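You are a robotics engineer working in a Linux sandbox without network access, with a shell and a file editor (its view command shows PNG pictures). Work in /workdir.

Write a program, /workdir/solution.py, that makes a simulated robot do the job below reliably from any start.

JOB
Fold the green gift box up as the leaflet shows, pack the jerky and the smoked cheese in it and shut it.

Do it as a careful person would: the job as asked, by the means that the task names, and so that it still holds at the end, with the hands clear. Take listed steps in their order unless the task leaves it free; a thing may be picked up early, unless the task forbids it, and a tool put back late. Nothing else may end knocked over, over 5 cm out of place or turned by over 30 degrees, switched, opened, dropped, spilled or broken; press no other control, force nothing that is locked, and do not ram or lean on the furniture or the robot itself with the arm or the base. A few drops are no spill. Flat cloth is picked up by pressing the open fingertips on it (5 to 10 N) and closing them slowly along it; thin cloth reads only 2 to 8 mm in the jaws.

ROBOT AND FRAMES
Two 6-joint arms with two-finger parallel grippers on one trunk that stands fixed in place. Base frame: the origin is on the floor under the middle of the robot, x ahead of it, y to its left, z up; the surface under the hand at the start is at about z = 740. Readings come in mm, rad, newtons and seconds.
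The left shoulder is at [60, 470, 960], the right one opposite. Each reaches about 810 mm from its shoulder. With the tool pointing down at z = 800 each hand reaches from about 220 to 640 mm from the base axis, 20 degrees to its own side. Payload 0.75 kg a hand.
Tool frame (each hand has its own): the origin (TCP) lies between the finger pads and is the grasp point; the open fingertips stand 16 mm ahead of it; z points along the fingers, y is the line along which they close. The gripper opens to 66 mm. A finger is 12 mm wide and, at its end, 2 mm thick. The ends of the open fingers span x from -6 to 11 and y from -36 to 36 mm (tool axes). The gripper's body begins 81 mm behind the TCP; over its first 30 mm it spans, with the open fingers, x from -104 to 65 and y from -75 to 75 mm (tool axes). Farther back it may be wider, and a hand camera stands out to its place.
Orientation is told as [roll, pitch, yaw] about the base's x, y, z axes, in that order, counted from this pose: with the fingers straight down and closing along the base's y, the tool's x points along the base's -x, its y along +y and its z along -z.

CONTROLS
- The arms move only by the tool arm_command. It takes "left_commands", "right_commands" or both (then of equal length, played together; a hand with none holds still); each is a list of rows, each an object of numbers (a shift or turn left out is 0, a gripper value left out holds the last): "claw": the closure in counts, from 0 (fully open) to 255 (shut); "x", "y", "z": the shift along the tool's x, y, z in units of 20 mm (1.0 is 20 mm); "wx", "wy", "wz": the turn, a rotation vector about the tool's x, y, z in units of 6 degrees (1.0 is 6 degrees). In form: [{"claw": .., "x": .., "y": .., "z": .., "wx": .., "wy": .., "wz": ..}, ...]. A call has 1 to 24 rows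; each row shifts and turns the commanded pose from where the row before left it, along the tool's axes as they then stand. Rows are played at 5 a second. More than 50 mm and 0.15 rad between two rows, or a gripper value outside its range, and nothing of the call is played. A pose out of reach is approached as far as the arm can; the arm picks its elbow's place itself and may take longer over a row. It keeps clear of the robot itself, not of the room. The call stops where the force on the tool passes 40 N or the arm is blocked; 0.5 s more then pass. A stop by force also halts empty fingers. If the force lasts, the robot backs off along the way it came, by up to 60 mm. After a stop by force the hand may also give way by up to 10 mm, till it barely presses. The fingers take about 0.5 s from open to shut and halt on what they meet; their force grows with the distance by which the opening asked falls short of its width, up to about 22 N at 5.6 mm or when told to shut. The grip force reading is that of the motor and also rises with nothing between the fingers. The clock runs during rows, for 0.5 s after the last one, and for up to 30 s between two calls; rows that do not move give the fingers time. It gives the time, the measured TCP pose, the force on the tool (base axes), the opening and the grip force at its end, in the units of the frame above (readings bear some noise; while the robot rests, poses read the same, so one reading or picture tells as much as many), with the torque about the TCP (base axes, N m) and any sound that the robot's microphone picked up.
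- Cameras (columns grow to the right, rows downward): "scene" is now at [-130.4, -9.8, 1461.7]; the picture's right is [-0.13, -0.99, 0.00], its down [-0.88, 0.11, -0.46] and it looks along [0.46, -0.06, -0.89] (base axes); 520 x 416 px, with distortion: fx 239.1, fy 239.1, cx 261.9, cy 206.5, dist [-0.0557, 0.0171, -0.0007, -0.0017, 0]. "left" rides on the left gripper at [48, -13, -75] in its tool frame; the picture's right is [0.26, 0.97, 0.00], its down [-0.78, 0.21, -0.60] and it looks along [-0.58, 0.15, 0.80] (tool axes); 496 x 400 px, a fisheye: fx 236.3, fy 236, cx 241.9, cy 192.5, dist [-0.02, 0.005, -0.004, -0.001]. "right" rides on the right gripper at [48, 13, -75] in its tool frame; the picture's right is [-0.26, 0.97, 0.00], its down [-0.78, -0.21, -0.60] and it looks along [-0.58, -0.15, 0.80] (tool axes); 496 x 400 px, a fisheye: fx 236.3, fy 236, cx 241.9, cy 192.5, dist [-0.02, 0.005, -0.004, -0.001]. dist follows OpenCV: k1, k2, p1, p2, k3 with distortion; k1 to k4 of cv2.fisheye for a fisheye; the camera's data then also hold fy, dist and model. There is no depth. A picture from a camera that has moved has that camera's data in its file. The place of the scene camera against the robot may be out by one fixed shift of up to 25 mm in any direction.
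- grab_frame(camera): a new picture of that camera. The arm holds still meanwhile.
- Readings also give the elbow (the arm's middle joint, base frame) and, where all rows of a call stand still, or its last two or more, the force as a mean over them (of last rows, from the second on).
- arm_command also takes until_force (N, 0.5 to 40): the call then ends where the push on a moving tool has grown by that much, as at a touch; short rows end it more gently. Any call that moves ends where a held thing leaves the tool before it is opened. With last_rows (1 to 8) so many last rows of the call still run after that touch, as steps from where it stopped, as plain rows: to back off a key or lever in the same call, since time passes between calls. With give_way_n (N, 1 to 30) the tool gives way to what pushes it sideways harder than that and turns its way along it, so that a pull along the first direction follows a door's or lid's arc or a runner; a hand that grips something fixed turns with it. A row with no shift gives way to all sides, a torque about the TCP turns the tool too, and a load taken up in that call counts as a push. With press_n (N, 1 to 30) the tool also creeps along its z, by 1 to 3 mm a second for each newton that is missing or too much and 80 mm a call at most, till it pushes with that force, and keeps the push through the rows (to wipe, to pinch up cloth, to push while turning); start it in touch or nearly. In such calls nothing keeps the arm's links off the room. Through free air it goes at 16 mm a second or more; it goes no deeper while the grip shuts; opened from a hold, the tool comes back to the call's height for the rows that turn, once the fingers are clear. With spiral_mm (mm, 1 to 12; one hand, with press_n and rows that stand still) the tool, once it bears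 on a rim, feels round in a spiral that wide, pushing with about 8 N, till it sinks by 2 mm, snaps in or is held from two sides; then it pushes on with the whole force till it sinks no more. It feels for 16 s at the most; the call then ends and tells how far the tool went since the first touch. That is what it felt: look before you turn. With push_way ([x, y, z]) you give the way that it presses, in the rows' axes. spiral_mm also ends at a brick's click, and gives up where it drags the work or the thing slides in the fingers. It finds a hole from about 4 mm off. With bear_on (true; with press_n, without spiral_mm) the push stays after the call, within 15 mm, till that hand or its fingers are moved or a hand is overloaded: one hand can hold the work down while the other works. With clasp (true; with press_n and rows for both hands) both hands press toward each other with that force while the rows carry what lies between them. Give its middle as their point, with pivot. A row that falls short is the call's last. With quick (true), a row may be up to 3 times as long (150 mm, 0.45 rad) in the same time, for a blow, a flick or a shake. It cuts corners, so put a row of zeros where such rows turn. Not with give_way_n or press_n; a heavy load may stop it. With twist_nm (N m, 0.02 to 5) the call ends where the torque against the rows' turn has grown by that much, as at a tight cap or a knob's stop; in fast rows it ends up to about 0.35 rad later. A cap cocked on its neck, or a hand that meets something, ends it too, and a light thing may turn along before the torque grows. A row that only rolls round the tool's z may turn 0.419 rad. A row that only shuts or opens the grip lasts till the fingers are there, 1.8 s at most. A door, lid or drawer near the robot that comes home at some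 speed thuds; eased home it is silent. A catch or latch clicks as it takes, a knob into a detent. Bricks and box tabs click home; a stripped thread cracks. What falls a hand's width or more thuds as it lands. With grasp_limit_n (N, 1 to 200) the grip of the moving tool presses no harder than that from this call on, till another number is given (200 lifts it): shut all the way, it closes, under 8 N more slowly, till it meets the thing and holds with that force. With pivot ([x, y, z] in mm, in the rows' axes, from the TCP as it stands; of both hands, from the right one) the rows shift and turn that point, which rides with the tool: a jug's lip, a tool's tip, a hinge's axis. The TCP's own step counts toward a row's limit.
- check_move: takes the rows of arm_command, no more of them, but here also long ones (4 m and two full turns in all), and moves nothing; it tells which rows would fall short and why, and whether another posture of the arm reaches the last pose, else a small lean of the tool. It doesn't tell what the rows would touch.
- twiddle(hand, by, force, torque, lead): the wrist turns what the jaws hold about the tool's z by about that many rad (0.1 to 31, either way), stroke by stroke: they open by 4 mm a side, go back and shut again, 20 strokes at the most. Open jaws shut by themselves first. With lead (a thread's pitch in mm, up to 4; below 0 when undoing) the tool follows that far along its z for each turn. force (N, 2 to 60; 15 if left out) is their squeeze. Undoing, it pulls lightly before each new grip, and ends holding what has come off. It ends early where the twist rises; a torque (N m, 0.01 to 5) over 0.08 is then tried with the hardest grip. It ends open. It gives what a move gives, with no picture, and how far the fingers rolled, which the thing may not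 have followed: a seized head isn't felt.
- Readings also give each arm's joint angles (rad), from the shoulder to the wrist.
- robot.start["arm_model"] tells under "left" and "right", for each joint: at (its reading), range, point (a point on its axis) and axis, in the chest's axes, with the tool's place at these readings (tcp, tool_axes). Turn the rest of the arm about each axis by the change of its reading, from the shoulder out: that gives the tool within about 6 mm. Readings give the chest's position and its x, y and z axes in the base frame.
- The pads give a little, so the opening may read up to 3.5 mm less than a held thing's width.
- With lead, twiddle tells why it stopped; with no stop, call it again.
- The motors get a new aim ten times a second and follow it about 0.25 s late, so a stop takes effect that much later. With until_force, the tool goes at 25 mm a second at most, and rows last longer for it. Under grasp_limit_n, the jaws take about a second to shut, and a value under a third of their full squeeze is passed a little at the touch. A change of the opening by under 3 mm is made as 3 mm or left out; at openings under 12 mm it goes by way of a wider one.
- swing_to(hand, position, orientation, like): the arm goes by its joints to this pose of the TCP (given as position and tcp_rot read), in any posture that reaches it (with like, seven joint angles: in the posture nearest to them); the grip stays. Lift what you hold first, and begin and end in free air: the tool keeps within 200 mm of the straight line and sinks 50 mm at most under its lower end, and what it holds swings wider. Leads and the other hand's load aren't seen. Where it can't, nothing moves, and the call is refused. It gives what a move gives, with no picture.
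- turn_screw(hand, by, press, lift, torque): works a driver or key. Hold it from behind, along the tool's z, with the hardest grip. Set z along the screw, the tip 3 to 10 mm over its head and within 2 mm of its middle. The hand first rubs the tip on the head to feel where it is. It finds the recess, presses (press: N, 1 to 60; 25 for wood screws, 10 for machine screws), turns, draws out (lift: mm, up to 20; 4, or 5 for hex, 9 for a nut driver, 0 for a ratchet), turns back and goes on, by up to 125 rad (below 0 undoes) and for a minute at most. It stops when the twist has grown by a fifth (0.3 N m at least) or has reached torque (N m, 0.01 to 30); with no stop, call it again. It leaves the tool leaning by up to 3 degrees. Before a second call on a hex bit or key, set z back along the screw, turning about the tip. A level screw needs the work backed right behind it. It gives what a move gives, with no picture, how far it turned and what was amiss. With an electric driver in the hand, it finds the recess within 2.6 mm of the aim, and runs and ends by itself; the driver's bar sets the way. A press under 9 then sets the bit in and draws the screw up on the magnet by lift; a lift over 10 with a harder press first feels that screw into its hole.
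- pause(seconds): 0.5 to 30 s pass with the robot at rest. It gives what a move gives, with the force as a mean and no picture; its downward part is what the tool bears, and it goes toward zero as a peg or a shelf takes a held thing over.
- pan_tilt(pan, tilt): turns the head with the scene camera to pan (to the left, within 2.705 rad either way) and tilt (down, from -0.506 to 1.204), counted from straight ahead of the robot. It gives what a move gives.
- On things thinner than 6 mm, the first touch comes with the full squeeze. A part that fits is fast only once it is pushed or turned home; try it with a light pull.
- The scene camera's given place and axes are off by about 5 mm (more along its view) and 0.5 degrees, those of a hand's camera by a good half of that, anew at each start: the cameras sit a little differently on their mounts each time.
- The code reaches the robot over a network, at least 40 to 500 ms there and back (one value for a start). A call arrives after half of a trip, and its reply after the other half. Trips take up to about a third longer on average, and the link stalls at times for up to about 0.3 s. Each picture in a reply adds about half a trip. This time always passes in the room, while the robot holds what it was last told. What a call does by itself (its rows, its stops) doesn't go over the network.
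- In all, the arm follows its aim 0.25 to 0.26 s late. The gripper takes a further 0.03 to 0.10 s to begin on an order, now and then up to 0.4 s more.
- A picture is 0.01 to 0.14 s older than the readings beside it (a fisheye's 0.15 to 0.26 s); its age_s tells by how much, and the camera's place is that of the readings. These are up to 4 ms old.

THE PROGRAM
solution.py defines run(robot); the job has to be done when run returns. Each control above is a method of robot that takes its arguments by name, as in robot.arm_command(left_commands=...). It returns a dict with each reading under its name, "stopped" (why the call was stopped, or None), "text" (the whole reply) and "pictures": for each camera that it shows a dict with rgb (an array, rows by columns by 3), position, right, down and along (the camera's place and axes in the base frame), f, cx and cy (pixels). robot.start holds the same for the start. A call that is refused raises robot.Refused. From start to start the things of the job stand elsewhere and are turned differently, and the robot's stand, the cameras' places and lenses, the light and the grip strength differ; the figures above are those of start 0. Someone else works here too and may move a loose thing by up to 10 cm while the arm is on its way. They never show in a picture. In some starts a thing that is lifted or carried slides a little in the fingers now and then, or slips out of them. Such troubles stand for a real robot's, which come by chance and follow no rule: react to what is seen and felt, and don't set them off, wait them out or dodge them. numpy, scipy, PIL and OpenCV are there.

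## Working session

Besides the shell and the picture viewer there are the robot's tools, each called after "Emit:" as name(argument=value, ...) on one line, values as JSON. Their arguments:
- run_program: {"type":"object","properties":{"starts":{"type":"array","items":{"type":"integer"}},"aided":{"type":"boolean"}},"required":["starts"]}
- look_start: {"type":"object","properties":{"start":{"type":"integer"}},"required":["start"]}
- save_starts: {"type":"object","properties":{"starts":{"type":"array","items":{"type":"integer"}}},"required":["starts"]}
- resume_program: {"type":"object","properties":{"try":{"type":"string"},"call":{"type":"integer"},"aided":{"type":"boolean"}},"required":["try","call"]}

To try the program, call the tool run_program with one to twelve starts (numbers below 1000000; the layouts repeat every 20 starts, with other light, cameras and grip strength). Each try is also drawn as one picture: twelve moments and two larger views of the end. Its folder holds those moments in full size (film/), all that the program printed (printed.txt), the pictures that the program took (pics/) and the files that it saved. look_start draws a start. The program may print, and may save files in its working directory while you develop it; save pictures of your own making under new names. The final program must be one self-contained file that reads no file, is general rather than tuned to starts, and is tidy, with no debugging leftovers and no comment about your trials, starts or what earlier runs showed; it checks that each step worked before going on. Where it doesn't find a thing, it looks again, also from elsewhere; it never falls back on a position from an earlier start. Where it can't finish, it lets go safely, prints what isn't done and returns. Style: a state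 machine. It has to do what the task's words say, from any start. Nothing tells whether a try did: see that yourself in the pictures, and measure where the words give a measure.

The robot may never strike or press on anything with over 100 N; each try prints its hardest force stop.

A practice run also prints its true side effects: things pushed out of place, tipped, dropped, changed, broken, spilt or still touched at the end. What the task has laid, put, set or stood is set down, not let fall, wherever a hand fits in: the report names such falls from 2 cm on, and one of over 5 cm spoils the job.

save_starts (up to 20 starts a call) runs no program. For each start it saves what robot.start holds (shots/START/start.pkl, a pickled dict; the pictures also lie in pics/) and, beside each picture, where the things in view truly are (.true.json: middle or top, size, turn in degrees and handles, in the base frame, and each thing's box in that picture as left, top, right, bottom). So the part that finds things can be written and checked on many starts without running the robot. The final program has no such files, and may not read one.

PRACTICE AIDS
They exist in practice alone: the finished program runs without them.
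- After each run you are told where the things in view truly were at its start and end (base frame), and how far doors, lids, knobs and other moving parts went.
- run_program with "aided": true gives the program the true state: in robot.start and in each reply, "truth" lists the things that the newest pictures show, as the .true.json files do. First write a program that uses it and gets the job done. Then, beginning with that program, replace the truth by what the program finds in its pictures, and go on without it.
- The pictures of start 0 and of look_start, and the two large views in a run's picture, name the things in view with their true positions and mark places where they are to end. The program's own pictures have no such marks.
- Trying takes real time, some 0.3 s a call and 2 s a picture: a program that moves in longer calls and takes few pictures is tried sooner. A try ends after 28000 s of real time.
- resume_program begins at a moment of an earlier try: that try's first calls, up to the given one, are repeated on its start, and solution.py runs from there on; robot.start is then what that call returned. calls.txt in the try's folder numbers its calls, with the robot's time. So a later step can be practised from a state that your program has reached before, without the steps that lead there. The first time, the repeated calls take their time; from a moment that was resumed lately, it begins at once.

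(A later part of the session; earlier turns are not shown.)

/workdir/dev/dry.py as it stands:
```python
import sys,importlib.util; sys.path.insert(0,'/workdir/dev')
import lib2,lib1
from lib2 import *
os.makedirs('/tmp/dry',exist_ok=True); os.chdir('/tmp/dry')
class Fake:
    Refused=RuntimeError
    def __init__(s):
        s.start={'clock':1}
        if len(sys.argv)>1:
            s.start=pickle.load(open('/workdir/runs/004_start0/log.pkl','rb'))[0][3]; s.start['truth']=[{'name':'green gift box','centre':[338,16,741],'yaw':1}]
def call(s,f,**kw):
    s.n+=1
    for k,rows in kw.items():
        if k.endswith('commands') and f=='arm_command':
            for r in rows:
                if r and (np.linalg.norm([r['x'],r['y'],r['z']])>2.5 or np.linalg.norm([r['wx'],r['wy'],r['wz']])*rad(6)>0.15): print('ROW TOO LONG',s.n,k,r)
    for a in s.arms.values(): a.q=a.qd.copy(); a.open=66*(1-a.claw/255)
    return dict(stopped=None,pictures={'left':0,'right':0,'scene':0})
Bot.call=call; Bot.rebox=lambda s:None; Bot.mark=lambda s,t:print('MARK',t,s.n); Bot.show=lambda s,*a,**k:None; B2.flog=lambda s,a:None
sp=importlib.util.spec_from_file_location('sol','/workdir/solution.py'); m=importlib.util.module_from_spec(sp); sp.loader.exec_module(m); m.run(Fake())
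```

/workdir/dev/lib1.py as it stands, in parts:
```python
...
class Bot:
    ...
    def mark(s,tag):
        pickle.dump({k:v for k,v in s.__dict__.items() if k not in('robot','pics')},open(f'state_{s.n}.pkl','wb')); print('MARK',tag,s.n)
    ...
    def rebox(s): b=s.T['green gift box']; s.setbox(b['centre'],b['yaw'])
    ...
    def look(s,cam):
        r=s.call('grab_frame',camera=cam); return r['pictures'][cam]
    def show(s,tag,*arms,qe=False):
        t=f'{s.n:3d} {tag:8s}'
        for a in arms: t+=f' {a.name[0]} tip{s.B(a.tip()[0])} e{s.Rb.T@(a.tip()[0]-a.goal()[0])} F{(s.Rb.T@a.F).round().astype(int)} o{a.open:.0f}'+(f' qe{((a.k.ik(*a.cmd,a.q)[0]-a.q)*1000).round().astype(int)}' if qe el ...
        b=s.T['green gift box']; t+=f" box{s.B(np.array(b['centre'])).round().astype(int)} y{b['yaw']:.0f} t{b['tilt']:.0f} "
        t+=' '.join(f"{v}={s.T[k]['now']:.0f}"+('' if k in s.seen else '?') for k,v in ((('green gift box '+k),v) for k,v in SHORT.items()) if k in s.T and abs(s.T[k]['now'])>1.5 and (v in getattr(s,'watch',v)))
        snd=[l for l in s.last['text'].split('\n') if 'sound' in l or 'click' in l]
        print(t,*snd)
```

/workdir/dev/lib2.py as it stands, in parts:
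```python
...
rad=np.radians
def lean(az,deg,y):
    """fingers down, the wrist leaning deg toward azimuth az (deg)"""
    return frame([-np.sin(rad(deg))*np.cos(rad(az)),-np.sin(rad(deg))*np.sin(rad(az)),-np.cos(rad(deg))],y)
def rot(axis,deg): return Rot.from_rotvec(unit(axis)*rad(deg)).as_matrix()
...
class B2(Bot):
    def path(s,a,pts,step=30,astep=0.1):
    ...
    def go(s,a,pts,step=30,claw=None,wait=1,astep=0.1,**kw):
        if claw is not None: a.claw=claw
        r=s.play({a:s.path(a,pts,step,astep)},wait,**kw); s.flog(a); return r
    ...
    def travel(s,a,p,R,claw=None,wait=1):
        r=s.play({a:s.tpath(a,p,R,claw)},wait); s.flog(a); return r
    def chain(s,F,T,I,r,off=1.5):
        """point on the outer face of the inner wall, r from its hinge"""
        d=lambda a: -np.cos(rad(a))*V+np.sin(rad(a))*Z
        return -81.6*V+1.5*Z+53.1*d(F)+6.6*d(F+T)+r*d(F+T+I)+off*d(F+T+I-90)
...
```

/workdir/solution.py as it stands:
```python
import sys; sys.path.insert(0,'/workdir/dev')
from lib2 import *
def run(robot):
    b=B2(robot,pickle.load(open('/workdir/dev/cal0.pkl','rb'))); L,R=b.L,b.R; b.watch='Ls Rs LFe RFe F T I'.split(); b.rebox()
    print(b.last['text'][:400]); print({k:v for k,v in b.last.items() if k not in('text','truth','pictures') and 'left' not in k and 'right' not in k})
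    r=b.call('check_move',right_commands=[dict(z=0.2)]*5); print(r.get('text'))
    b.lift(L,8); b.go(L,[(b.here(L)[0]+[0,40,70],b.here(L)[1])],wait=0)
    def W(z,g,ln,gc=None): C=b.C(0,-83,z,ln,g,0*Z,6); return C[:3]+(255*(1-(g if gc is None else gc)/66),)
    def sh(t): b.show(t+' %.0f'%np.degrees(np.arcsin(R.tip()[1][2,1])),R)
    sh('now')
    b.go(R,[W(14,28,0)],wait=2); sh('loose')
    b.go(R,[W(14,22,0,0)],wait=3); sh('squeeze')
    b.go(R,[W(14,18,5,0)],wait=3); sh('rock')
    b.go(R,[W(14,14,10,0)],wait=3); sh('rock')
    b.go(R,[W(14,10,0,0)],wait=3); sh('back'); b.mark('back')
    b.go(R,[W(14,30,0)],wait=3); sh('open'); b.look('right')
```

```bash
cd /workdir; for r in 033 035 036 037; do echo == $r; sed -n '/def run/,$p' runs/${r}_start0/solution.py | cut -c1-230; cat runs/${r}_start0/printed.txt | cut -c1-220; done
```

```text
== 033
def run(robot):
    b=B2(robot,pickle.load(open('/workdir/dev/cal0.pkl','rb'))); L,R=b.L,b.R; b.watch='Ls Rs LFe RFe F T I'.split(); b.rebox()
    Hd=lean(90,33,V); b.travel(L,[12,22,90],Hd,255); b.press(L,[12,22,3],Hd,25); b.rebox(); b.show('hold',L)
    b.hook(R,5); b.rebox(); b.mark('hooked')
    b.curl(R,0); b.look('right'); b.mark('rolled')
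146 hold     l tip[10.2 19.2  2.6] e[-1.8 -2.8 -0.4] F[-2  1 28] o0 box[0 0 1] y0 t0 Ls=86 Rs=88 LFe=84 RFe=84 I=14
148 pre      r tip[   5.3 -193.6   11.1] e[ 0.3 -1.   1.1] F[-6 -8  9] o26 box[0 0 1] y0 t0 Ls=86 Rs=88 LFe=84 RFe=84 I=14
149 ramp     r tip[   3.  -142.7   53. ] e[-2.  -2.1 -1.9] F[-2 -2 -7] o26 box[0 0 1] y0 t0 Ls=86 Rs=88 LFe=84 RFe=84 F=20 T=6 I=26
150 pinch    r tip[   2.8 -153.3   41.9] e[-2.2 -3.3 -3.9] F[ 0 -1  2] o2 box[0 0 1] y0 t0 Ls=86 Rs=88 LFe=84 RFe=84 F=19 T=4 I=23
151 down     r tip[   3.5 -159.8   17.4] e[-1.5 -2.7  0.6] F[ -5 -10  22] o3 box[0 0 1] y0 t0 Ls=86 Rs=88 LFe=84 RFe=84 I=36
152 turn     r tip[   4.7 -138.3   29.2] e[-0.3  2.3  5.7] F[ -7 -12  15] o2 box[0 0 1] y0 t0 Ls=86 Rs=88 LFe=84 RFe=84 T=2 I=89
153 hoist    r tip[   4.5 -121.4   69.9] e[-0.5  0.2  2. ] F[-12 -26   2] o2 box[1 0 1] y0 t0 Ls=86 Rs=88 LFe=84 RFe=85 F=43 T=4 I=46
155 open     r tip[   6.4 -126.8   37.9] e[ 1.4 -3.  -1. ] F[-10 -21   2] o34 box[1 0 1] y0 t0 Ls=86 Rs=88 LFe=84 RFe=84 F=19 T=3 I=57
157 push     r tip[   5.9 -110.9   21.8] e[ 0.9 -6.8 -7.3] F[8 9 0] o36 box[1 0 1] y0 t0 Ls=86 Rs=88 LFe=84 RFe=84 F=8 T=10 I=128
158 back     r tip[   5.2 -112.1   50.3] e[ 0.2 -0.8 -0. ] F[ 9 17 -3] o66 box[1 0 1] y0 t0 Ls=86 Rs=88 LFe=84 RFe=84 F=18 I=72
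MARK hooked 158
159 pre      r tip[  -0.1 -131.7   28.7] e[-0.1 -0.4  0.8] F[2 2 2] o66 box[0 0 1] y0 t0 Ls=86 Rs=88 LFe=84 RFe=84 F=18 I=72
160 raise    r tip[ -1.4 -88.5  54.1] e[-1.4  0.2  2.7] F[-3 -8 -3] o66 box[0 0 1] y0 t0 Ls=86 Rs=88 LFe=84 RFe=84 F=43 I=72
161 raise    r tip[ -1.1 -67.6  66.6] e[-1.1 -3.  -3.2] F[ -6 -14   1] o66 box[0 0 1] y0 t0 Ls=85 Rs=87 LFe=87 RFe=88 F=75 I=72
162 over     r tip[ -1.6 -66.   54.8] e[-1.6  0.7  2.5] F[ -6 -13   5] o54 box[0 0 1] y0 t0 Ls=85 Rs=87 LFe=88 RFe=88 F=80 T=2 I=82
163 over     r tip[ -1.3 -63.5  46.3] e[-1.3  2.4  4.8] F[ -5 -11   5] o45 box[0 0 1] y0 t0 Ls=85 Rs=87 LFe=89 RFe=89 F=86 T=4 I=95
164 over     r tip[ -0.5 -64.5  38.2] e[-0.5  3.9  7.7] F[ -6 -14   6] o36 box[0 0 1] y0 t0 Ls=85 Rs=87 LFe=90 RFe=90 F=90 T=6 I=113
165 over     r tip[  0.  -67.7  35. ] e[ 0.   5.3 13. ] F[ -6 -19  11] o25 box[0 0 1] y0 t0 Ls=85 Rs=87 LFe=90 RFe=90 F=90 T=14 I=125
166 over     r tip[  0.  -69.6  33.5] e[ 0.   5.7 14.8] F[ -5 -14  11] o20 box[0 0 1] y0 t0 Ls=86 Rs=87 LFe=90 RFe=90 F=90 T=24 I=127
167 over     r tip[  0.1 -71.4  32.7] e[ 0.1  5.7 17. ] F[ -9 -22  13] o17 box[0 0 1] y0 t0 Ls=87 Rs=87 LFe=90 RFe=90 F=90 T=34 I=125
168 over     r tip[  0.1 -72.2  31.8] e[ 0.1  5.4 17.3] F[ -6 -18  13] o14 box[0 1 1] y0 t0 Ls=87 Rs=87 LFe=90 RFe=90 F=90 T=42 I=123
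169 squeeze  r tip[  0.2 -73.9  30. ] e[ 0.2  3.7 15.5] F[ -8 -21  14] o10 box[0 1 1] y0 t0 Ls=87 Rs=87 LFe=90 RFe=90 F=90 T=52 I=123
171 open     r tip[ -4.2 -68.9  23.2] e[-4.2  8.7  8.7] F[1 0 6] o41 box[0 1 1] y0 t0 Ls=88 Rs=88 LFe=89 RFe=89 F=88 T=36 I=111
173 off      r tip[ -3.4 -76.3  83.3] e[-3.4  1.3 -1.2] F[-1 -2 -4] o41 box[0 1 1] y0 t0 Ls=86 Rs=88 LFe=84 RFe=85 F=52 T=24 I=75
MARK rolled 174
== 035
def run(robot):
    b=B2(robot,pickle.load(open('/workdir/dev/cal0.pkl','rb'))); L,R=b.L,b.R; b.watch='Ls Rs LFe RFe F T I'.split(); b.rebox()
    b.go(R,[b.C(0,-230,50,30,66)])
    p,O=b.here(L); b.go(L,[(p,O,-14*Z-5*V),(p-58*V,O,-14*Z-6*V),(p-58*V,O,-20*Z)],step=12); b.show('slid',L); b.setbox(b.c-58*V,0); b.rebox(); b.show('slid',L); b.mark('slid')
    b.curl(R,0); b.mark('curled')
    def W(z,g,f=0,v=-78.3): C=b.C(0,v-g/2,z,0,g,-f*Z,10); return C
    b.go(R,[W(25,0)],wait=4,grasp_limit_n=200); b.show('squeeze',R)
    b.go(R,[W(25,0,12)],wait=4); b.show('push',R)
    b.go(R,[W(25,0,20)],wait=8); b.show('push',R)
    b.go(R,[W(25,0,0),W(25,16),W(14,16)],wait=2); b.show('deep',R)
    b.go(R,[W(14,0)],wait=4); b.show('squeeze',R)
    b.go(R,[W(14,0,20)],wait=8); b.show('push',R)
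    b.go(R,[W(14,0,0),W(14,18),W(48,18)],wait=2); b.show('high',R)
    b.go(R,[W(48,0)],wait=4); b.show('squeeze',R)
    b.go(R,[W(44,0,22)],wait=8); b.show('push',R)
    b.go(R,[W(44,0,0),W(35,14)],wait=2); b.show('loose',R); b.mark('loose')
    print(b.last['text'])
160 slid     l tip[  6.6 -38.1   3.1] e[-4.4 -2.1  0.1] F[-3  3 23] o0 box[ -4 -56   1] y0 t0 Ls=86 Rs=88 LFe=84 RFe=84 F=16 I=72
160 slid     l tip[10.6 17.9  3.1] e[-4.4 -2.1  0.1] F[-3  3 23] o0 box[0 0 1] y0 t0 Ls=86 Rs=88 LFe=84 RFe=84 F=16 I=72
MARK slid 160
161 raise    r tip[ -2.7 -66.8  66.8] e[-2.7 -2.2 -3. ] F[ -6 -12   2] o66 box[0 0 1] y0 t0 Ls=84 Rs=87 LFe=88 RFe=88 F=76 I=72
162 over     r tip[  0.4 -70.6  32.1] e[ 0.4  6.5 13.1] F[ -7 -17  11] o19 box[0 0 1] y0 t0 Ls=86 Rs=87 LFe=90 RFe=90 F=90 T=31 I=124
MARK curled 162
163 squeeze  r tip[  0.6 -73.3  31.9] e[0.6 5.  6.9] F[-4 -9  5] o14 box[0 0 1] y0 t0 Ls=87 Rs=87 LFe=90 RFe=90 F=90 T=41 I=124
164 push     r tip[  0.7 -76.1  29.4] e[0.7 2.2 4.4] F[-1 -4 15] o8 box[1 0 1] y0 t0 Ls=88 Rs=88 LFe=90 RFe=90 F=90 T=57 I=122
165 push     r tip[  0.4 -75.9  28.5] e[0.4 2.4 3.5] F[ 5 10 23] o8 box[1 0 1] y0 t0 Ls=88 Rs=88 LFe=90 RFe=90 F=90 T=60 I=119
166 deep     r tip[ -0.6 -73.3  18.7] e[-0.6  5.   4.7] F[2 4 5] o17 box[1 0 1] y0 t0 Ls=88 Rs=88 LFe=90 RFe=90 F=90 T=51 I=118
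167 squeeze  r tip[ -0.7 -76.4  17.1] e[-0.7  1.9  3.1] F[-2 -4  5] o8 box[1 0 1] y0 t0 Ls=88 Rs=88 LFe=90 RFe=90 F=90 T=59 I=121
168 push     r tip[ -0.8 -76.2  16.9] e[-0.8  2.1  2.9] F[ 2  3 24] o8 box[1 0 1] y0 t0 Ls=88 Rs=88 LFe=90 RFe=90 F=90 T=60 I=119
169 high     r tip[ -4.8 -74.6  49.5] e[-4.8  3.7  1.5] F[ 0  2 -5] o20 box[ 1 -1  1] y0 t0 Ls=88 Rs=88 LFe=89 RFe=89 F=87 T=41 I=98
170 squeeze  r tip[ -4.6 -76.2  49.5] e[-4.6  2.1  1.5] F[3 8 0] o9 box[ 1 -1  1] y0 t0 Ls=88 Rs=88 LFe=90 RFe=90 F=90 T=44 I=124
171 push     r tip[ -4.6 -76.4  47.9] e[-4.6  1.9  3.9] F[ 0  1 28] o8 box[ 1 -1  1] y0 t0 Ls=88 Rs=88 LFe=90 RFe=90 F=90 T=57 I=121
172 loose    r tip[ -3.3 -74.8  39.8] e[-3.3  3.5  4.8] F[0 1 8] o14 box[ 1 -1  1] y0 t0 Ls=88 Rs=88 LFe=90 RFe=90 F=90 T=50 I=116
MARK loose 172
clock: 381.1
left_position: [344.4, 134.4, 754.9]
left_tcp_rot: [-0.56, -0.03, -0.091]
left_ft_force: [-4.6, 2.0, 22.1]
left_mean force: [-3.76, 2.56, 21.82]
left_wrist_torque: [-0.11, 0.12, -0.04]
left_opening: 0.0
left_grip_force: 8.9
left_joint angles: [0.67, 0.572, 0.0, 2.019, 1.182, 0.485, -0.485]
left_elbow: [225.9, 338.0, 1180.1]
right_position: [331.1, 41.8, 796.5]
right_tcp_rot: [0.003, -0.208, 0.059]
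right_ft_force: [1.8, 3.9, 7.4]
right_mean force: [0.0, 1.39, 7.82]
right_wrist_torque: [-0.08, 0.13, 0.04]
right_opening: 13.7
right_grip_force: 3.2
right_joint angles: [1.147, 0.927, 0.0, 0.984, -0.199, 1.138, 1.161]
right_elbow: [174.1, -219.1, 1092.2]
right joints allow a turn about the tool's z of: [1.745, -4.189]
chest position: [-0.5, -0.2, 959.9]
chest axes: [[1.0, 0.0, 0.0004], [0.0, 1.0, 0.0001], [-0.0004, -0.0001, 1.0]]
head pan, tilt: [-0.127, 1.087]
== 036
def run(robot):
    b=B2(robot,pickle.load(open('/workdir/dev/cal0.pkl','rb'))); L,R=b.L,b.R; b.watch='Ls Rs LFe RFe F T I'.split(); b.rebox()
    def W(u,z,g,f=0,v=-78.3): C=b.C(u,v-g/2,z,0,g,-f*Z,6); return C
    b.go(R,[W(0,35,24),W(62,30,24),W(62,30,12)],step=15,wait=3); b.show('far',R); b.rebox()
    O=lean(170,24,-U); b.lift(L,10); b.go(L,[([-20,100,90],b.here(L)[1])]); b.travel(L,[-80,90,90],O); b.go(L,[([-80,-70,78],O),([-70,-77,72],O)]); b.show('above',L,R); b.mark('above')
    b.go(L,[([-70,-77,60],O)],step=4); b.show('touch',L,R); L.frozen=True
    for f,z in((8,59),(15,58),(21,57),(27,56)):
        b.go(L,[([-70,-76.5,z],O,-f*Z)],wait=3); b.show('press',L,R)
    b.go(R,[W(62,30,0)],wait=4); b.show('squeeze',L,R); b.go(R,[W(62,30,12)],wait=4); b.show('loose',L,R)
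    b.look('left')
    b.lift(L,30); b.show('off',L,R); b.go(R,[W(62,30,40)],wait=3); b.show('open',R); b.mark('open')
CLEAR call 173 hands 14 table 44
STOP stopped in row 10 (right hand): the held thing left the tool; the commanded pose is now the measured one
173 far      r tip[ 46.7 -73.2  28.9] e[0. 0. 0.] F[-16 -20   4] o13 box[1 1 2] y0 t0 Ls=88 Rs=88 LFe=90 RFe=90 F=90 T=50 I=121
CLEAR call 174 hands 5 table 44
CLEAR call 175 hands 5 table 54
CLEAR call 177 hands 15 table 99
CLEAR call 178 hands 10 table 99
CLEAR call 179 hands 6 table 99
179 above    l tip[-66.9 -78.   77.2] e[ 3.1 -1.   5.2] F[-3  9  1] o0 r tip[ 46.3 -74.   29.7] e[0.6 0.1 0.8] F[-5 -6  1] o13 box[0 0 2] y1 t0 Ls=88 Rs=88 LFe=90 RFe=90 F=90 T=50 I=121
MARK above 179
CLEAR call 180 hands 6 table 99
180 touch    l tip[-67.6 -76.6  63.9] e[2.4 0.4 3.9] F[-2  2  3] o0 r tip[ 46.3 -73.9  29.7] e[0.6 0.2 0.8] F[-4 -5  1] o13 box[0 0 2] y1 t0 Ls=88 Rs=88 LFe=90 RFe=90 F=90 T=50 I=121
CLEAR call 181 hands 7 table 99
181 press    l tip[-67.6 -75.3  60.4] e[2.4 1.2 1.4] F[-1  2  7] o0 r tip[ 46.3 -73.9  29.7] e[0.6 0.3 0.8] F[-3 -5  0] o12 box[0 0 2] y1 t0 Ls=88 Rs=88 LFe=90 RFe=90 F=90 T=52 I=120
CLEAR call 182 hands 7 table 99
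182 press    l tip[-67.1 -75.5  59.9] e[2.9 1.  1.9] F[-1 -2 16] o0 r tip[ 46.5 -74.   29.6] e[0.8 0.2 0.7] F[-3 -5  0] o12 box[0 0 2] y1 t0 Ls=88 Rs=88 LFe=90 RFe=90 F=90 T=56 I=116
CLEAR call 183 hands 7 table 99
183 press    l tip[-67.2 -75.4  59.7] e[2.8 1.1 2.7] F[-2  0 18] o0 r tip[ 46.5 -74.1  29.6] e[0.8 0.  0.7] F[-3 -5  0] o12 box[0 0 2] y1 t0 Ls=88 Rs=88 LFe=90 RFe=90 F=90 T=61 I=112
CLEAR call 184 hands 7 table 99
184 press    l tip[-67.2 -75.3  59.6] e[2.8 1.2 3.6] F[ 0 -1 18] o0 r tip[ 46.4 -74.1  29.6] e[0.8 0.1 0.7] F[-2 -4  0] o12 box[0 0 2] y1 t0 Ls=88 Rs=88 LFe=90 RFe=90 F=90 T=62 I=111
CLEAR call 185 hands 21 table 99
185 squeeze  l tip[-65.1 -73.6  59. ] e[4.9 2.9 3. ] F[-1  0 19] o0 r tip[ 48.8 -70.6  30.2] e[-13.2   7.7   0.2] F[-11 -13  -2] o9 box[0 3 2] y3 t0 Ls=88 Rs=88 LFe=90 RFe=90 F=90 T=65 I=115
CLEAR call 186 hands 21 table 99
186 loose    l tip[-64.7 -73.8  58.4] e[5.3 2.7 2.4] F[ 0  0 17] o0 r tip[ 57.  -70.8  33.3] e[-5.   7.5  3.3] F[ -8 -10  -1] o12 box[1 3 2] y2 t0 Ls=88 Rs=88 LFe=90 RFe=90 F=90 T=71 I=103
CLEAR call 188 hands 21 table 99
CLEAR call 189 hands 23 table 99
189 off      l tip[-61.6 -83.  104.5] e[ 8.4 -6.5 18.5] F[ 0  1 -5] o0 r tip[ 63.5 -74.1  34.8] e[1.5 4.2 4.8] F[-6 -8  0] o13 box[ 7 -1  2] y2 t0 Ls=88 Rs=88 LFe=90 RFe=90? F=89 T=64 I=107
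CLEAR call 190 hands 23 table 99
190 open     r tip[ 63.9 -73.4  36.4] e[1.9 4.9 6.4] F[ -6 -10  -1] o40 box[ 7 -2  2] y2 t0 Ls=88 Rs=88 LFe=89 RFe=90? F=86 T=49 I=92
MARK open 190
== 037
def run(robot):
    b=B2(robot,pickle.load(open('/workdir/dev/cal0.pkl','rb'))); L,R=b.L,b.R; b.watch='Ls Rs LFe RFe F T I'.split(); b.rebox()
    b.travel(R,[0,-300,90],lean(-90,44,V))
    Hd=lean(90,33,V); Hf=lean(90,42,U); b.travel(L,[12,22,90],Hd,255); b.press(L,[12,22,3],Hd,14)
    p,O=b.here(L); b.go(L,[(p,O,-14*Z-5*V),(p-55*V,O,-14*Z-6*V),(p-55*V,O,-24*Z)],step=12); b.setbox(b.c-55*V,0); b.rebox(); b.show('slid',L); b.mark('slid')
    b.ramp(R,0); b.rebox()
    b.lift(L,62); b.travel(L,[0,-70,62],Hf); b.go(L,[([0,-94,22],Hf)]); b.press(L,[0,-96,3],Hf,22); b.show('holdF',L); b.rebox(); b.mark('holdF')
    b.plough(R,0); b.rebox()
    b.lift(L,15); b.go(L,[([0,-60,62],Hf)],wait=0); b.travel(L,[12,22,65],Hd); b.press(L,[12,22,3],Hd,22); b.show('hold',L); b.rebox(); b.mark('ploughed')
    b.curl(R,0)
    def W(z,g,f=0,v=-78.3): C=b.C(0,v-g/2,z,0,g,-f*Z,6); return C
    b.go(R,[W(20,0)],wait=4,grasp_limit_n=200); b.show('squeeze',R); b.mark('squeezed')
    b.go(R,[W(20,0,15)],wait=4); b.show('push',R)
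    b.go(R,[W(20,0),W(20,40)],wait=2); b.show('open',R); b.lift(R,70); b.look('right'); b.mark('rolled')
148 slid     l tip[11.6 18.7  3.1] e[-4.4 -1.3  0.1] F[-6  8 31] o0 box[0 0 1] y0 t0 Ls=86 Rs=88 LFe=84 RFe=84 I=14
MARK slid 148
150 pre      r tip[  -1.2 -192.3   12.5] e[-1.2 -1.1  1.1] F[-5 -5  7] o30 box[1 0 1] y0 t0 Ls=86 Rs=88 LFe=84 RFe=84 I=14
151 ramp     r tip[  -2.2 -111.    82.6] e[-2.2  1.   0.3] F[ 0 -2 -5] o41 box[1 0 1] y0 t0 Ls=86 Rs=88 LFe=84 RFe=85 F=44 T=7 I=29
153 down     r tip[  -1.1 -158.4   16.1] e[-1.1 -0.8  1.2] F[1 1 6] o40 box[1 0 1] y0 t0 Ls=86 Rs=88 LFe=84 RFe=84 F=18 I=19
160 holdF    l tip[   2.2 -101.9    8.8] e[ 2.2 -5.9  5.8] F[-2  4 29] o0 box[ 2 -4  3] y1 t1 Ls=86 Rs=88 LFe=84 RFe=84 I=19
MARK holdF 160
162 plough   r tip[-10.  -97.5  39.2] e[-10.    5.9  -2.2] F[-4 -7  7] o36 box[ 1 -1  3] y0 t1 Ls=86 Rs=88 LFe=84 RFe=84 T=105 I=41
163 back     r tip[   1.  -140.5   43.3] e[ 1.  -0.9 -0.1] F[ 6  6 -7] o50 box[ 1 -1  3] y0 t1 Ls=86 Rs=88 LFe=84 RFe=84 T=58 I=23
170 hold     l tip[13.2 20.3  2.9] e[ 1.2 -1.7 -0.1] F[-3  4 25] o0 box[-1  1  1] y0 t0 Ls=86 Rs=88 LFe=84 RFe=84 F=8 T=58 I=23
MARK ploughed 170
171 raise    r tip[ -2.  -65.3  64.7] e[-2.  -1.2 -3. ] F[ -6 -11   2] o66 box[0 0 1] y0 t0 Ls=85 Rs=87 LFe=88 RFe=88 F=78 T=58 I=23
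172 over     r tip[ -1.8 -64.1  47.2] e[-1.8  0.6  1. ] F[ -5 -12   5] o56 box[0 0 1] y0 t0 Ls=85 Rs=87 LFe=88 RFe=88 F=80 T=66 I=23
173 over     r tip[ -0.6 -61.4  39.6] e[-0.6  1.9  4.1] F[ -5 -10   6] o49 box[0 0 1] y0 t0 Ls=86 Rs=87 LFe=94 RFe=89 F=86 T=70 I=30
174 over     r tip[ -0.8 -62.5  30.2] e[-0.8  2.4  4. ] F[ -6 -13   5] o41 box[0 0 1] y0 t0 Ls=89 Rs=89 LFe=90 RFe=90 F=88 T=89 I=33
STOP stopped in row 3 (right hand): the held thing left the tool; the commanded pose is now the measured one
175 over     r tip[ -1.  -65.1  26. ] e[0. 0. 0.] F[-1  0 -2] o32 box[0 0 1] y0 t0 Ls=90 Rs=90 LFe=90 RFe=90 F=90 T=97 I=41
CLEAR call 176 hands 19 table 44
STOP stopped in row 3 (right hand): the held thing left the tool; the commanded pose is now the measured one
176 over     r tip[  0.2 -66.2  29.4] e[0. 0. 0.] F[ 0 -1  0] o24 box[1 3 2] y0 t1 Ls=90 Rs=90 LFe=90 RFe=90 F=90 T=97 I=53
CLEAR call 177 hands 13 table 45
177 over     r tip[  1.  -67.7  31.6] e[ 1.   7.5 12.2] F[ -8 -19   3] o19 box[2 3 3] y0 t1 Ls=90 Rs=90 LFe=90 RFe=90 F=90 T=97 I=62
CLEAR call 178 hands 13 table 45
178 squeeze  r tip[  0.1 -68.9  32.8] e[ 0.1  9.4 12.8] F[ -7 -14   1] o18 box[2 2 4] y0 t1 Ls=90 Rs=90 LFe=90 RFe=90 F=89 T=97 I=62
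MARK squeezed 178
CLEAR call 179 hands 13 table 45
179 push     r tip[ -0.3 -70.1  29.1] e[-0.3  8.2  9.1] F[ 5 11 13] o18 box[1 2 1] y0 t0 Ls=90 Rs=90 LFe=90 RFe=90 F=89 T=97 I=63
CLEAR call 180 hands 13 table 45
180 open     r tip[  0.4 -70.6  30.2] e[ 0.5  7.7 10.2] F[2 4 0] o40 box[ 1 -3  2] y0 t0 Ls=90 Rs=90 LFe=90 RFe=90 F=88 T=89 I=48
CLEAR call 181 hands 13 table 45
CLEAR call 182 hands 16 table 45
MARK rolled 183
```

```bash
cd /workdir
cat >> dev/lib2.py <<'E'
    def Ci(s,u,p,ln,g,f=0*Z,pitch=0):
        """pose with the inner (+v) fingertip at p"""
        O=lean(-90,ln,V); O=rot(O[:,1],-pitch)@O; return (np.array([u,p[1],p[2]])-g/2*O[:,1],O,f,255*(1-g/66))
    def hook(s,a,u,r=22,top=96):
        d=lambda x: -np.cos(rad(x))*V+np.sin(rad(x))*Z
        def C(p,ln,g,f=0*Z): O=lean(-90,ln,V); return (u*U+p+g/2*O[:,1],O,f,255*(1-g/66))
        Q=lambda v,z: v*V+z*Z
        def G(F,D,f=0*Z): return (u*U+s.chain(F,0,D-F,r,0),lean(-90,90-D,V),f)
        s.travel(a,*C(Q(-205,50),44,26)[:2],255*(1-26/66)); s.go(a,[C(Q(-205,14),44,26),C(Q(-202,1),44,26)],step=10); s.show('pre',a)
        s.go(a,[C(Q(-168,1),44,26,V)]+[C(s.chain(F,3,11,r),44,26,2*d(F+100)) for F in(8,20,30)],step=9); s.show('ramp',a)
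        s.go(a,[C(s.chain(30,3,11,r),44,g) for g in(14,3,0)],wait=3,grasp_limit_n=200); s.show('pinch',a)
        s.go(a,[G(15,44),G(0,44),G(0,44,-10*Z)],step=10); s.show('down',a)
        s.go(a,[G(0,D,-10*Z) for D in np.linspace(44,top,8)[1:]],astep=.142); s.call('pause',seconds=2); s.show('turn',a)
        s.go(a,[G(0,D,-4*Z) for D in np.linspace(top,56,6)[1:]],astep=.142,wait=0)
        p,O,_=G(0,56); s.go(a,[(p,O,None,170),(p,O,None,150),(p-42*O[:,2],O,None,150)]); s.show('open',a)
    def curl(s,a,u,r=38):
        d=lambda x: -np.cos(rad(x))*V+np.sin(rad(x))*Z
        def K(F,T,I,ln,g,f,r=r,pt=0):
            A=s.chain(F,T,I,r)
            if g is None:
                y=lean(-90,ln,V)[:,1]; n=-np.sin(rad(F))*V-np.cos(rad(F))*Z; g=(1.5-(A+81.6*V-1.5*Z)@n)/(-y@n)
            return s.Ci(u,A,ln,min(g,66),f*d(F+T+I+90),pt)
        p=s.chain(0,0,50,r)
        s.go(a,[s.Ci(u,p+[0,-40,25],52,6),s.Ci(u,p+[0,-16,-4],52,6)],step=20); s.show('pre',a)
        s.go(a,[K(0,0,55,52,6,1),K(2,3,70,52,14,3),K(8,5,80,52,26,4)],step=6); s.show('touch',a)
        s.go(a,[K(20,6,82,50,40,4),K(35,6,82,48,56,4),K(50,6,82,46,66,4)],step=8); s.show('raise',a)
        s.go(a,[K(65,6,82,44,66,4),K(78,6,84,42,66,4),K(86,8,86,40,None,4)],step=8); s.show('raise',a)
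        for F,T,I,ln,pt in [(88,24,88,32,1),(89,40,92,22,3),(90,55,95,12,5),(90,68,98,5,6)]:
            s.go(a,[K(F,T,I,ln,None,4,r+2,pt)],step=6); s.show('over',a)
E
cat > solution.py <<'E'
import sys; sys.path.insert(0,'/workdir/dev')
from lib2 import *
def run(robot):
    b=B2(robot,pickle.load(open('/workdir/dev/cal0.pkl','rb'))); L,R=b.L,b.R; b.watch='Ls Rs LFe RFe F T I'.split(); b.rebox()
    b.hook(R,0); b.rebox(); b.mark('hooked')
    b.curl(R,0); b.mark('curled')
    def W(z,g,f=0,v=-78.3): C=b.C(0,v-g/2,z,0,g,-f*Z,6); return C
    b.go(R,[W(16,0,4)],wait=4,grasp_limit_n=200); b.show('squeeze',R); b.mark('squeezed')
    b.go(R,[W(14,0,15)],wait=4); b.show('push',R)
    b.go(R,[W(10,0,25)],wait=6); b.show('push',R)
    b.go(R,[W(14,0),W(14,40)],wait=2); b.show('open',R); b.look('right'); b.mark('rolled')
E
echo "037_start0 148" > dev/resume.txt; python3 dev/dry.py
```

```text
MARK hooked 157
MARK curled 165
MARK squeezed 166
MARK rolled 170
```

Emit:
resume_program(try="037_start0", call=148, aided=true)

```text
start 0: the program ran to its end; ended at 364 s after 22 calls; force stops 0; side effects: jerky box is still touched; picture: runs/041_start0/film.png
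truly, at the start (base frame, mm): green gift box middle [338.0, 16.0, 741.0], turned 1.0 degrees; jerky middle [381.0, -315.0, 750.0], turned 174.0 degrees; green gift box inside top [338.0, 17.0, 743.0], turned 1.0 degrees; smoked cheese middle [466.0, -228.0, 751.0], turned 161.0 degrees; green gift box left side middle [224.0, 14.0, 741.0], turned to -0.0 degrees (shut 90.0, open 0.0); green gift box back wall middle [336.0, 124.0, 741.0], turned to -0.0 degrees (shut 90.0, open 0.0); green gift box left back ear middle [223.0, 122.0, 741.0], turned to 0.0 degrees (shut 90.0, open 0.0); green gift box front wall middle [339.0, -93.0, 741.0], turned to -0.0 degrees (shut 90.0, open 0.0); green gift box left front ear middle [226.0, -93.0, 741.0], turned to -0.0 degrees (shut 90.0, open 0.0); condenser middle [408.0, -513.0, 748.0], turned -90.0 degrees; green gift box wall top middle [340.0, -122.0, 741.0], turned to -0.0 degrees (shut 90.0, open 0.0); breaker points middle [333.0, -513.0, 748.0], turned -90.0 degrees; green gift box right side middle [451.0, 17.0, 741.0], turned to -0.0 degrees (shut 90.0, open 0.0); green gift box inner wall middle [340.0, -152.0, 741.0], turned to -0.0 degrees (shut 90.0, open 0.0); green gift box right back ear middle [449.0, 125.0, 741.0], turned to 0.0 degrees (shut 90.0, open 0.0); green gift box right front ear middle [452.0, -90.0, 741.0], turned to -0.0 degrees (shut 90.0, open 0.0)
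truly, at the end (base frame, mm): green gift box middle [340.0, 117.0, 741.0], turned 0.0 degrees; jerky middle [381.0, -315.0, 750.0], turned 174.0 degrees; green gift box inside top [340.0, 118.0, 743.0], turned 0.0 degrees; smoked cheese middle [466.0, -228.0, 751.0], turned 161.0 degrees; green gift box front wall middle [340.0, 8.0, 744.0], turned to 4.4 degrees (shut 90.0, open 0.0); green gift box left front ear middle [281.0, 35.0, 770.0], turned to 83.8 degrees (shut 90.0, open 0.0); green gift box inner wall middle [340.0, -22.0, 772.0], turned to 90.2 degrees (shut 90.0, open 0.0); green gift box right front ear middle [398.0, 35.0, 769.0], turned to 84.1 degrees (shut 90.0, open 0.0); green gift box wall top middle [340.0, -21.0, 746.0], turned to 1.8 degrees (shut 90.0, open 0.0); green gift box right back ear middle [398.0, 197.0, 769.0], turned to 84.9 degrees (shut 90.0, open 0.0); green gift box right side middle [427.0, 116.0, 768.0], turned to 88.5 degrees (shut 90.0, open 0.0); green gift box back wall middle [340.0, 225.0, 742.0], turned to 0.0 degrees (shut 90.0, open 0.0); green gift box left back ear middle [281.0, 197.0, 770.0], turned to 85.9 degrees (shut 90.0, open 0.0); green gift box left side middle [252.0, 117.0, 768.0], turned to 86.0 degrees (shut 90.0, open 0.0); green gift box lid middle [340.0, 328.0, 742.0], turned to -0.0 degrees (shut 90.0, open 0.0); green gift box right lid wing middle [443.0, 331.0, 742.0], turned to 0.0 degrees (shut 90.0, open 0.0)
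truly, parts that move: green gift box left side turns from 90 (shut) to 0 (open) degrees: -0 at the start, -0 to 86.1 on the way, 86 at the end; green gift box back wall turns from 90 (shut) to 0 (open) degrees: -0 at the start, -0 to 0.2 on the way, 0 at the end; green gift box left back ear turns from 90 (shut) to 0 (open) degrees: 0 at the start, 0 to 86 on the way, 85.9 at the end; green gift box front wall turns from 90 (shut) to 0 (open) degrees: -0 at the start, -0.8 to 21.1 on the way, 4.4 at the end; green gift box left front ear turns from 90 (shut) to 0 (open) degrees: -0 at the start, -0 to 84 on the way, 83.8 at the end; green gift box wall top turns from 90 (shut) to 0 (open) degrees: -0 at the start, -1.3 to 13.5 on the way, 1.8 at the end; green gift box right side turns from 90 (shut) to 0 (open) degrees: -0 at the start, -0 to 88.5 on the way, 88.5 at the end; green gift box inner wall turns from 90 (shut) to 0 (open) degrees: -0 at the start, -0 to 154.9 on the way, 90.2 at the end
150 pre      r tip[  -0.8 -193.7   11.2] e[-0.8 -1.   1.2] F[-4 -6  7] o26 box[1 0 1] y0 t0 Ls=86 Rs=88 LFe=84 RFe=84 I=14
151 ramp     r tip[  -1.4 -141.4   53.5] e[-1.4 -0.8 -1.3] F[ 0 -2 -8] o26 box[1 0 1] y0 t0 Ls=86 Rs=88 LFe=84 RFe=84 F=21 T=6 I=26
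152 pinch    r tip[  -0.9 -152.1   43.4] e[-0.9 -2.1 -2.5] F[0 1 3] o2 box[1 0 1] y0 t0 Ls=86 Rs=88 LFe=84 RFe=84 F=21 T=4 I=22
153 down     r tip[  -0.6 -159.5   17.3] e[-0.6 -2.4  0.5] F[-6 -6 16] o3 box[1 0 1] y0 t0 Ls=86 Rs=88 LFe=84 RFe=84 I=36
155 turn     r tip[   0.6 -136.9   28.3] e[0.6 2.1 4.9] F[-4 -7 16] o2 box[1 0 1] y0 t0 Ls=86 Rs=88 LFe=84 RFe=84 I=93
157 open     r tip[  -0.6 -177.3   53.8] e[-0.6 -0.2 -0.8] F[ 6  6 -6] o28 box[1 0 1] y0 t0 Ls=86 Rs=88 LFe=84 RFe=84 F=5 I=50
MARK hooked 157
158 pre      r tip[   0.7 -186.1   23.1] e[ 0.7 -1.4 -0.2] F[-4 -4  5] o6 box[0 0 1] y0 t0 Ls=86 Rs=88 LFe=84 RFe=84 F=5 I=50
159 touch    r tip[  -8.2 -143.1   40.6] e[-8.2  5.   2.5] F[-3 -5 -3] o26 box[0 0 1] y0 t0 Ls=86 Rs=88 LFe=84 RFe=84 F=16 T=5 I=74
160 raise    r tip[  -6.5 -118.1   43.8] e[-6.5 -3.  -6.7] F[ -8 -13   5] o66 box[0 0 1] y0 t0 Ls=86 Rs=88 LFe=84 RFe=84 F=7 T=3 I=68
161 raise    r tip[  1.2 -73.9  39.5] e[ 1.2 -7.9 -7. ] F[ -6 -11   5] o50 box[1 0 1] y0 t0 Ls=86 Rs=88 LFe=84 RFe=84 F=8 T=8 I=151
162 over     r tip[  1.7 -71.7  29.6] e[ 1.7 -8.3 -6.1] F[ -5 -10   5] o47 box[1 0 1] y0 t0 Ls=86 Rs=88 LFe=84 RFe=84 F=4 T=11 I=155
163 over     r tip[  2.1 -73.1  23.4] e[ 2.1 -7.8 -3.9] F[-5 -9  4] o39 box[1 0 1] y0 t0 Ls=86 Rs=88 LFe=84 RFe=84 T=11 I=155
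164 over     r tip[  3.5 -78.7  18.9] e[ 3.5 -9.7 -2.6] F[ -6 -12   6] o28 box[1 0 1] y0 t0 Ls=86 Rs=88 LFe=84 RFe=84 T=12 I=155
165 over     r tip[  3.9 -81.9  16.2] e[ 3.9 -8.2 -1.6] F[ -7 -12   6] o18 box[1 0 1] y0 t0 Ls=86 Rs=88 LFe=84 RFe=84 T=14 I=155
MARK curled 165
166 squeeze  r tip[ -3.7 -82.9   7.7] e[-3.7 -4.6 -8.3] F[ -7 -16   2] o0 box[1 0 1] y0 t0 Ls=86 Rs=88 LFe=84 RFe=84 F=5 T=2 I=90
MARK squeezed 166
167 push     r tip[ -3.2 -82.    4.2] e[-3.2 -3.7 -9.8] F[ 1  1 11] o0 box[1 0 1] y0 t0 Ls=86 Rs=88 LFe=84 RFe=84 F=4 T=2 I=90
168 push     r tip[ -3.2 -82.    3.9] e[-3.2 -3.7 -6.1] F[ 4  8 25] o0 box[1 0 1] y0 t0 Ls=86 Rs=88 LFe=84 RFe=84 T=2 I=90
169 open     r tip[ -0.9 -78.2  12.5] e[-0.9  0.1 -1.5] F[ 2  4 -5] o40 box[1 0 1] y0 t0 Ls=86 Rs=88 LFe=84 RFe=84 F=4 T=2 I=90
MARK rolled 170
```

```bash
cd /workdir
cat >> dev/lib2.py <<'E'
    def hook(s,a,u,r=22,top=98):
        d=lambda x: -np.cos(rad(x))*V+np.sin(rad(x))*Z
        def C(p,ln,g,f=0*Z): O=lean(-90,ln,V); return (u*U+p+g/2*O[:,1],O,f,255*(1-g/66))
        Q=lambda v,z: v*V+z*Z
        def G(F,D,f=0*Z): return (u*U+s.chain(F,0,D-F,r,0),lean(-90,90-D,V),f)
        s.travel(a,*C(Q(-205,50),44,26)[:2],255*(1-26/66)); s.go(a,[C(Q(-205,14),44,26),C(Q(-202,1),44,26)],step=10); s.show('pre',a)
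        s.go(a,[C(Q(-168,1),44,26,V)]+[C(s.chain(F,3,11,r),44,26,2*d(F+100)) for F in(8,20,30)],step=9); s.show('ramp',a)
        s.go(a,[C(s.chain(30,3,11,r),44,g) for g in(14,3,0)],wait=3,grasp_limit_n=200); s.show('pinch',a)
        s.go(a,[G(15,44),G(0,44),G(0,44,-10*Z)],step=10); s.show('down',a)
        s.go(a,[G(0,D,-10*Z) for D in np.linspace(44,top,8)[1:]],astep=.142); s.call('pause',seconds=2); s.show('turn',a)
        s.go(a,[G(F,92,2*d(F+90)) for F in(0,12,25,38)],step=12); s.show('hoist',a)
        s.go(a,[G(28,82),G(16,70)],step=16,wait=0)
        p,O,_=G(16,70); s.go(a,[(p,O,None,170),(p,O,None,85),(p,O,None,0)]); s.show('open',a)
    def curl(s,a,u,r=38):
        C=lambda v,z,ln,g,f=0*Z,pt=0: s.C(u,v,z,ln,g,f,pt)
        def K(F,T,I,ln,f,r=r,pt=0):
            A=s.chain(F,T,I,r); y=lean(-90,ln,V)[:,1]; n=-np.sin(rad(F))*V-np.cos(rad(F))*Z; g=(1.5-(A+81.6*V-1.5*Z)@n)/(-y@n)
            return s.Ci(u,A,ln,min(g,66),f,pt)
        s.go(a,[C(-168,14,36,66),C(-153,3,44,66),C(-132,7,44,66,V),C(-112,28,46,66,2*V),C(-99,44,51,66,2*V),C(-90,52,56,66,2*V)],step=10); s.show('raise',a)
        s.go(a,[C(-89.5,52,61,50,2*V)],step=6); s.show('above',a)
        s.go(a,[K(84,3,56,50,2*V),K(85,4,66,42,V-2*Z),K(86,8,80,34,V-4*Z)],step=6); s.show('land',a)
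        for F,T,I,ln,pt in [(88,24,88,26,1),(89,40,92,18,3),(90,55,95,10,5),(90,68,98,4,6)]:
            s.go(a,[K(F,T,I,ln,V-5*Z,r+2,pt)],step=6); s.show('over',a)
E
python3 dev/dry.py
```

```text
MARK hooked 158
MARK curled 165
MARK squeezed 166
MARK rolled 170
```

Emit:
resume_program(try="037_start0", call=148, aided=true)

```text
start 0: the program ran to its end; ended at 366 s after 22 calls; force stops 1, the hardest at 40 N; side effects: jerky box is still touched; jerky box front is still touched; jerky box roll is still touched; jerky box inner is still touched; picture: runs/042_start0/film.png
truly, at the start (base frame, mm): green gift box middle [338.0, 16.0, 741.0], turned 1.0 degrees; jerky middle [381.0, -315.0, 750.0], turned 174.0 degrees; green gift box inside top [338.0, 17.0, 743.0], turned 1.0 degrees; smoked cheese middle [466.0, -228.0, 751.0], turned 161.0 degrees; green gift box left side middle [224.0, 14.0, 741.0], turned to -0.0 degrees (shut 90.0, open 0.0); green gift box back wall middle [336.0, 124.0, 741.0], turned to -0.0 degrees (shut 90.0, open 0.0); green gift box left back ear middle [223.0, 122.0, 741.0], turned to 0.0 degrees (shut 90.0, open 0.0); green gift box front wall middle [339.0, -93.0, 741.0], turned to -0.0 degrees (shut 90.0, open 0.0); green gift box left front ear middle [226.0, -93.0, 741.0], turned to -0.0 degrees (shut 90.0, open 0.0); condenser middle [408.0, -513.0, 748.0], turned -90.0 degrees; green gift box wall top middle [340.0, -122.0, 741.0], turned to -0.0 degrees (shut 90.0, open 0.0); breaker points middle [333.0, -513.0, 748.0], turned -90.0 degrees; green gift box right side middle [451.0, 17.0, 741.0], turned to -0.0 degrees (shut 90.0, open 0.0); green gift box inner wall middle [340.0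, -152.0, 741.0], turned to -0.0 degrees (shut 90.0, open 0.0); green gift box right back ear middle [449.0, 125.0, 741.0], turned to 0.0 degrees (shut 90.0, open 0.0); green gift box right front ear middle [452.0, -90.0, 741.0], turned to -0.0 degrees (shut 90.0, open 0.0)
truly, at the end (base frame, mm): green gift box middle [339.0, 109.0, 747.0], turned 1.0 degrees; jerky middle [381.0, -315.0, 750.0], turned 174.0 degrees; green gift box inside top [339.0, 111.0, 749.0], turned 1.0 degrees; smoked cheese middle [466.0, -228.0, 751.0], turned 161.0 degrees; green gift box front wall middle [339.0, 22.0, 779.0], turned to 75.1 degrees (shut 90.0, open 0.0); green gift box inner wall middle [339.0, 41.0, 805.0], turned to 115.4 degrees (shut 90.0, open 0.0); green gift box wall top middle [340.0, 17.0, 808.0], turned to 0.7 degrees (shut 90.0, open 0.0); green gift box left front ear middle [281.0, 31.0, 780.0], turned to 88.2 degrees (shut 90.0, open 0.0); green gift box right front ear middle [397.0, 32.0, 779.0], turned to 88.7 degrees (shut 90.0, open 0.0); green gift box right side middle [425.0, 111.0, 774.0], turned to 89.6 degrees (shut 90.0, open 0.0); green gift box back wall middle [338.0, 217.0, 741.0], turned to 4.0 degrees (shut 90.0, open 0.0); green gift box left back ear middle [280.0, 190.0, 769.0], turned to 85.7 degrees (shut 90.0, open 0.0); green gift box left side middle [251.0, 110.0, 774.0], turned to 87.7 degrees (shut 90.0, open 0.0); green gift box lid middle [337.0, 320.0, 741.0], turned to -0.0 degrees (shut 90.0, open 0.0); green gift box right lid wing middle [439.0, 324.0, 742.0], turned to 0.1 degrees (shut 90.0, open 0.0); green gift box left lid wing middle [234.0, 322.0, 742.0], turned to 0.0 degrees (shut 90.0, open 0.0)
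truly, parts that move: green gift box left side turns from 90 (shut) to 0 (open) degrees: -0 at the start, -0 to 89.6 on the way, 87.7 at the end; green gift box back wall turns from 90 (shut) to 0 (open) degrees: -0 at the start, -0 to 4 on the way, 4 at the end; green gift box left back ear turns from 90 (shut) to 0 (open) degrees: 0 at the start, 0 to 85.9 on the way, 85.7 at the end; green gift box front wall turns from 90 (shut) to 0 (open) degrees: -0 at the start, -0.1 to 91 on the way, 75.1 at the end; green gift box left front ear turns from 90 (shut) to 0 (open) degrees: -0 at the start, -0 to 98.2 on the way, 88.2 at the end; green gift box wall top turns from 90 (shut) to 0 (open) degrees: -0 at the start, -8.6 to 7.6 on the way, 0.7 at the end; green gift box right side turns from 90 (shut) to 0 (open) degrees: -0 at the start, -0 to 89.6 on the way, 89.6 at the end; green gift box inner wall turns from 90 (shut) to 0 (open) degrees: -0 at the start, -0 to 115.6 on the way, 115.4 at the end
Fe=84 I=14
151 ramp     r tip[  -1.2 -141.2   53.6] e[-1.2 -0.6 -1.2] F[ 1 -1 -6] o26 box[1 0 1] y0 t0 Ls=86 Rs=88 LFe=84 RFe=84 F=21 T=6 I=26
152 pinch    r tip[  -1.1 -152.1   43.4] e[-1.1 -2.1 -2.5] F[1 1 2] o2 box[1 0 1] y0 t0 Ls=86 Rs=88 LFe=84 RFe=84 F=21 T=4 I=22
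153 down     r tip[  -0.5 -159.8   17.2] e[-0.5 -2.7  0.4] F[-7 -8 18] o3 box[1 0 1] y0 t0 Ls=86 Rs=88 LFe=84 RFe=84 I=36
155 turn     r tip[   0.8 -135.8   28.4] e[0.8 2.4 5.1] F[-4 -8 17] o2 box[1 0 1] y0 t0 Ls=86 Rs=88 LFe=84 RFe=84 I=96
156 hoist    r tip[   0.3 -130.3   57.9] e[ 0.3 -2.4 -2.3] F[ -7 -16   0] o2 box[1 0 1] y0 t0 Ls=86 Rs=88 LFe=84 RFe=84 F=29 T=4 I=59
158 open     r tip[  -0.2 -148.4   38.3] e[-0.2 -1.9 -0.3] F[ 5  8 -5] o66 box[1 0 1] y0 t0 Ls=86 Rs=88 LFe=84 RFe=84 F=11 I=52
MARK hooked 158
159 raise    r tip[ -1.9 -74.7  70.1] e[-1.9 -3.1 -9.2] F[ 4  2 -1] o66 box[1 0 1] y0 t0 Ls=85 Rs=87 LFe=87 RFe=88 F=71 I=52
160 above    r tip[ -1.5 -75.4  79.2] e[-1.5  2.   5.3] F[ 1 -1  6] o55 box[1 0 1] y0 t0 Ls=84 Rs=87 LFe=88 RFe=88 F=80 T=-9 I=43
161 land     r tip[ -1.5 -59.8  70.8] e[-1.5  6.7 17.3] F[ -5 -10  17] o54 box[1 0 1] y0 t0 Ls=84 Rs=87 LFe=89 RFe=89 F=88 T=-8 I=62
162 over     r tip[ -1.  -55.   67.5] e[-0.9  8.4 29.1] F[-12 -22  28] o54 box[1 0 1] y0 t0 Ls=84 Rs=86 LFe=98 RFe=106 F=91 T=-7 I=65
STOP stopped in row 3 (right hand): the force on the tool passed its limit at 40 N (the reading
163 over     r tip[ -1.  -55.   65.6] e[0. 0. 0.] F[4 6 4] o53 box[1 0 1] y0 t0 Ls=84 Rs=87 LFe=95 RFe=101 F=91 T=-5 I=69
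164 over     r tip[  0.1 -53.4  62.1] e[ 0.1 15.6 40.1] F[-12 -20  27] o52 box[1 0 1] y0 t0 Ls=84 Rs=86 LFe=95 RFe=101 F=91 T=-3 I=76
165 over     r tip[ -0.1 -53.1  59.8] e[-0.1 20.6 41.8] F[ -8 -14  24] o52 box[1 0 1] y0 t0 Ls=84 Rs=86 LFe=92 RFe=95 F=91 I=80
MARK curled 165
CLEAR call 166 hands 10 table 45
166 squeeze  r tip[  0.2 -58.8  57.6] e[ 0.2 19.5 41.6] F[ -9 -13  24] o52 box[1 0 1] y0 t0 Ls=84 Rs=86 LFe=89 RFe=89 F=85 I=88
MARK squeezed 166
CLEAR call 167 hands 10 table 45
167 push     r tip[ -3.4 -72.8  13.5] e[-3.4  5.5 -0.5] F[ 0  3 13] o43 box[ 1 -2  2] y0 t0 Ls=85 Rs=86 LFe=87 RFe=88 F=73 T=8 I=104
CLEAR call 168 hands 10 table 45
168 push     r tip[ -4.7 -74.    3.8] e[-4.7  4.3 -6.2] F[ 0  1 13] o40 box[ 0 -5  1] y0 t0 Ls=90 Rs=90 LFe=89 RFe=89 F=75 T=5 I=116
CLEAR call 169 hands 10 table 45
169 open     r tip[ -4.  -73.5  16.2] e[-4.   4.8  2.2] F[  1   3 -10] o40 box[ 0 -8  7] y1 t4 Ls=88 Rs=90 LFe=88 RFe=89 F=75 I=115
MARK rolled 170
```

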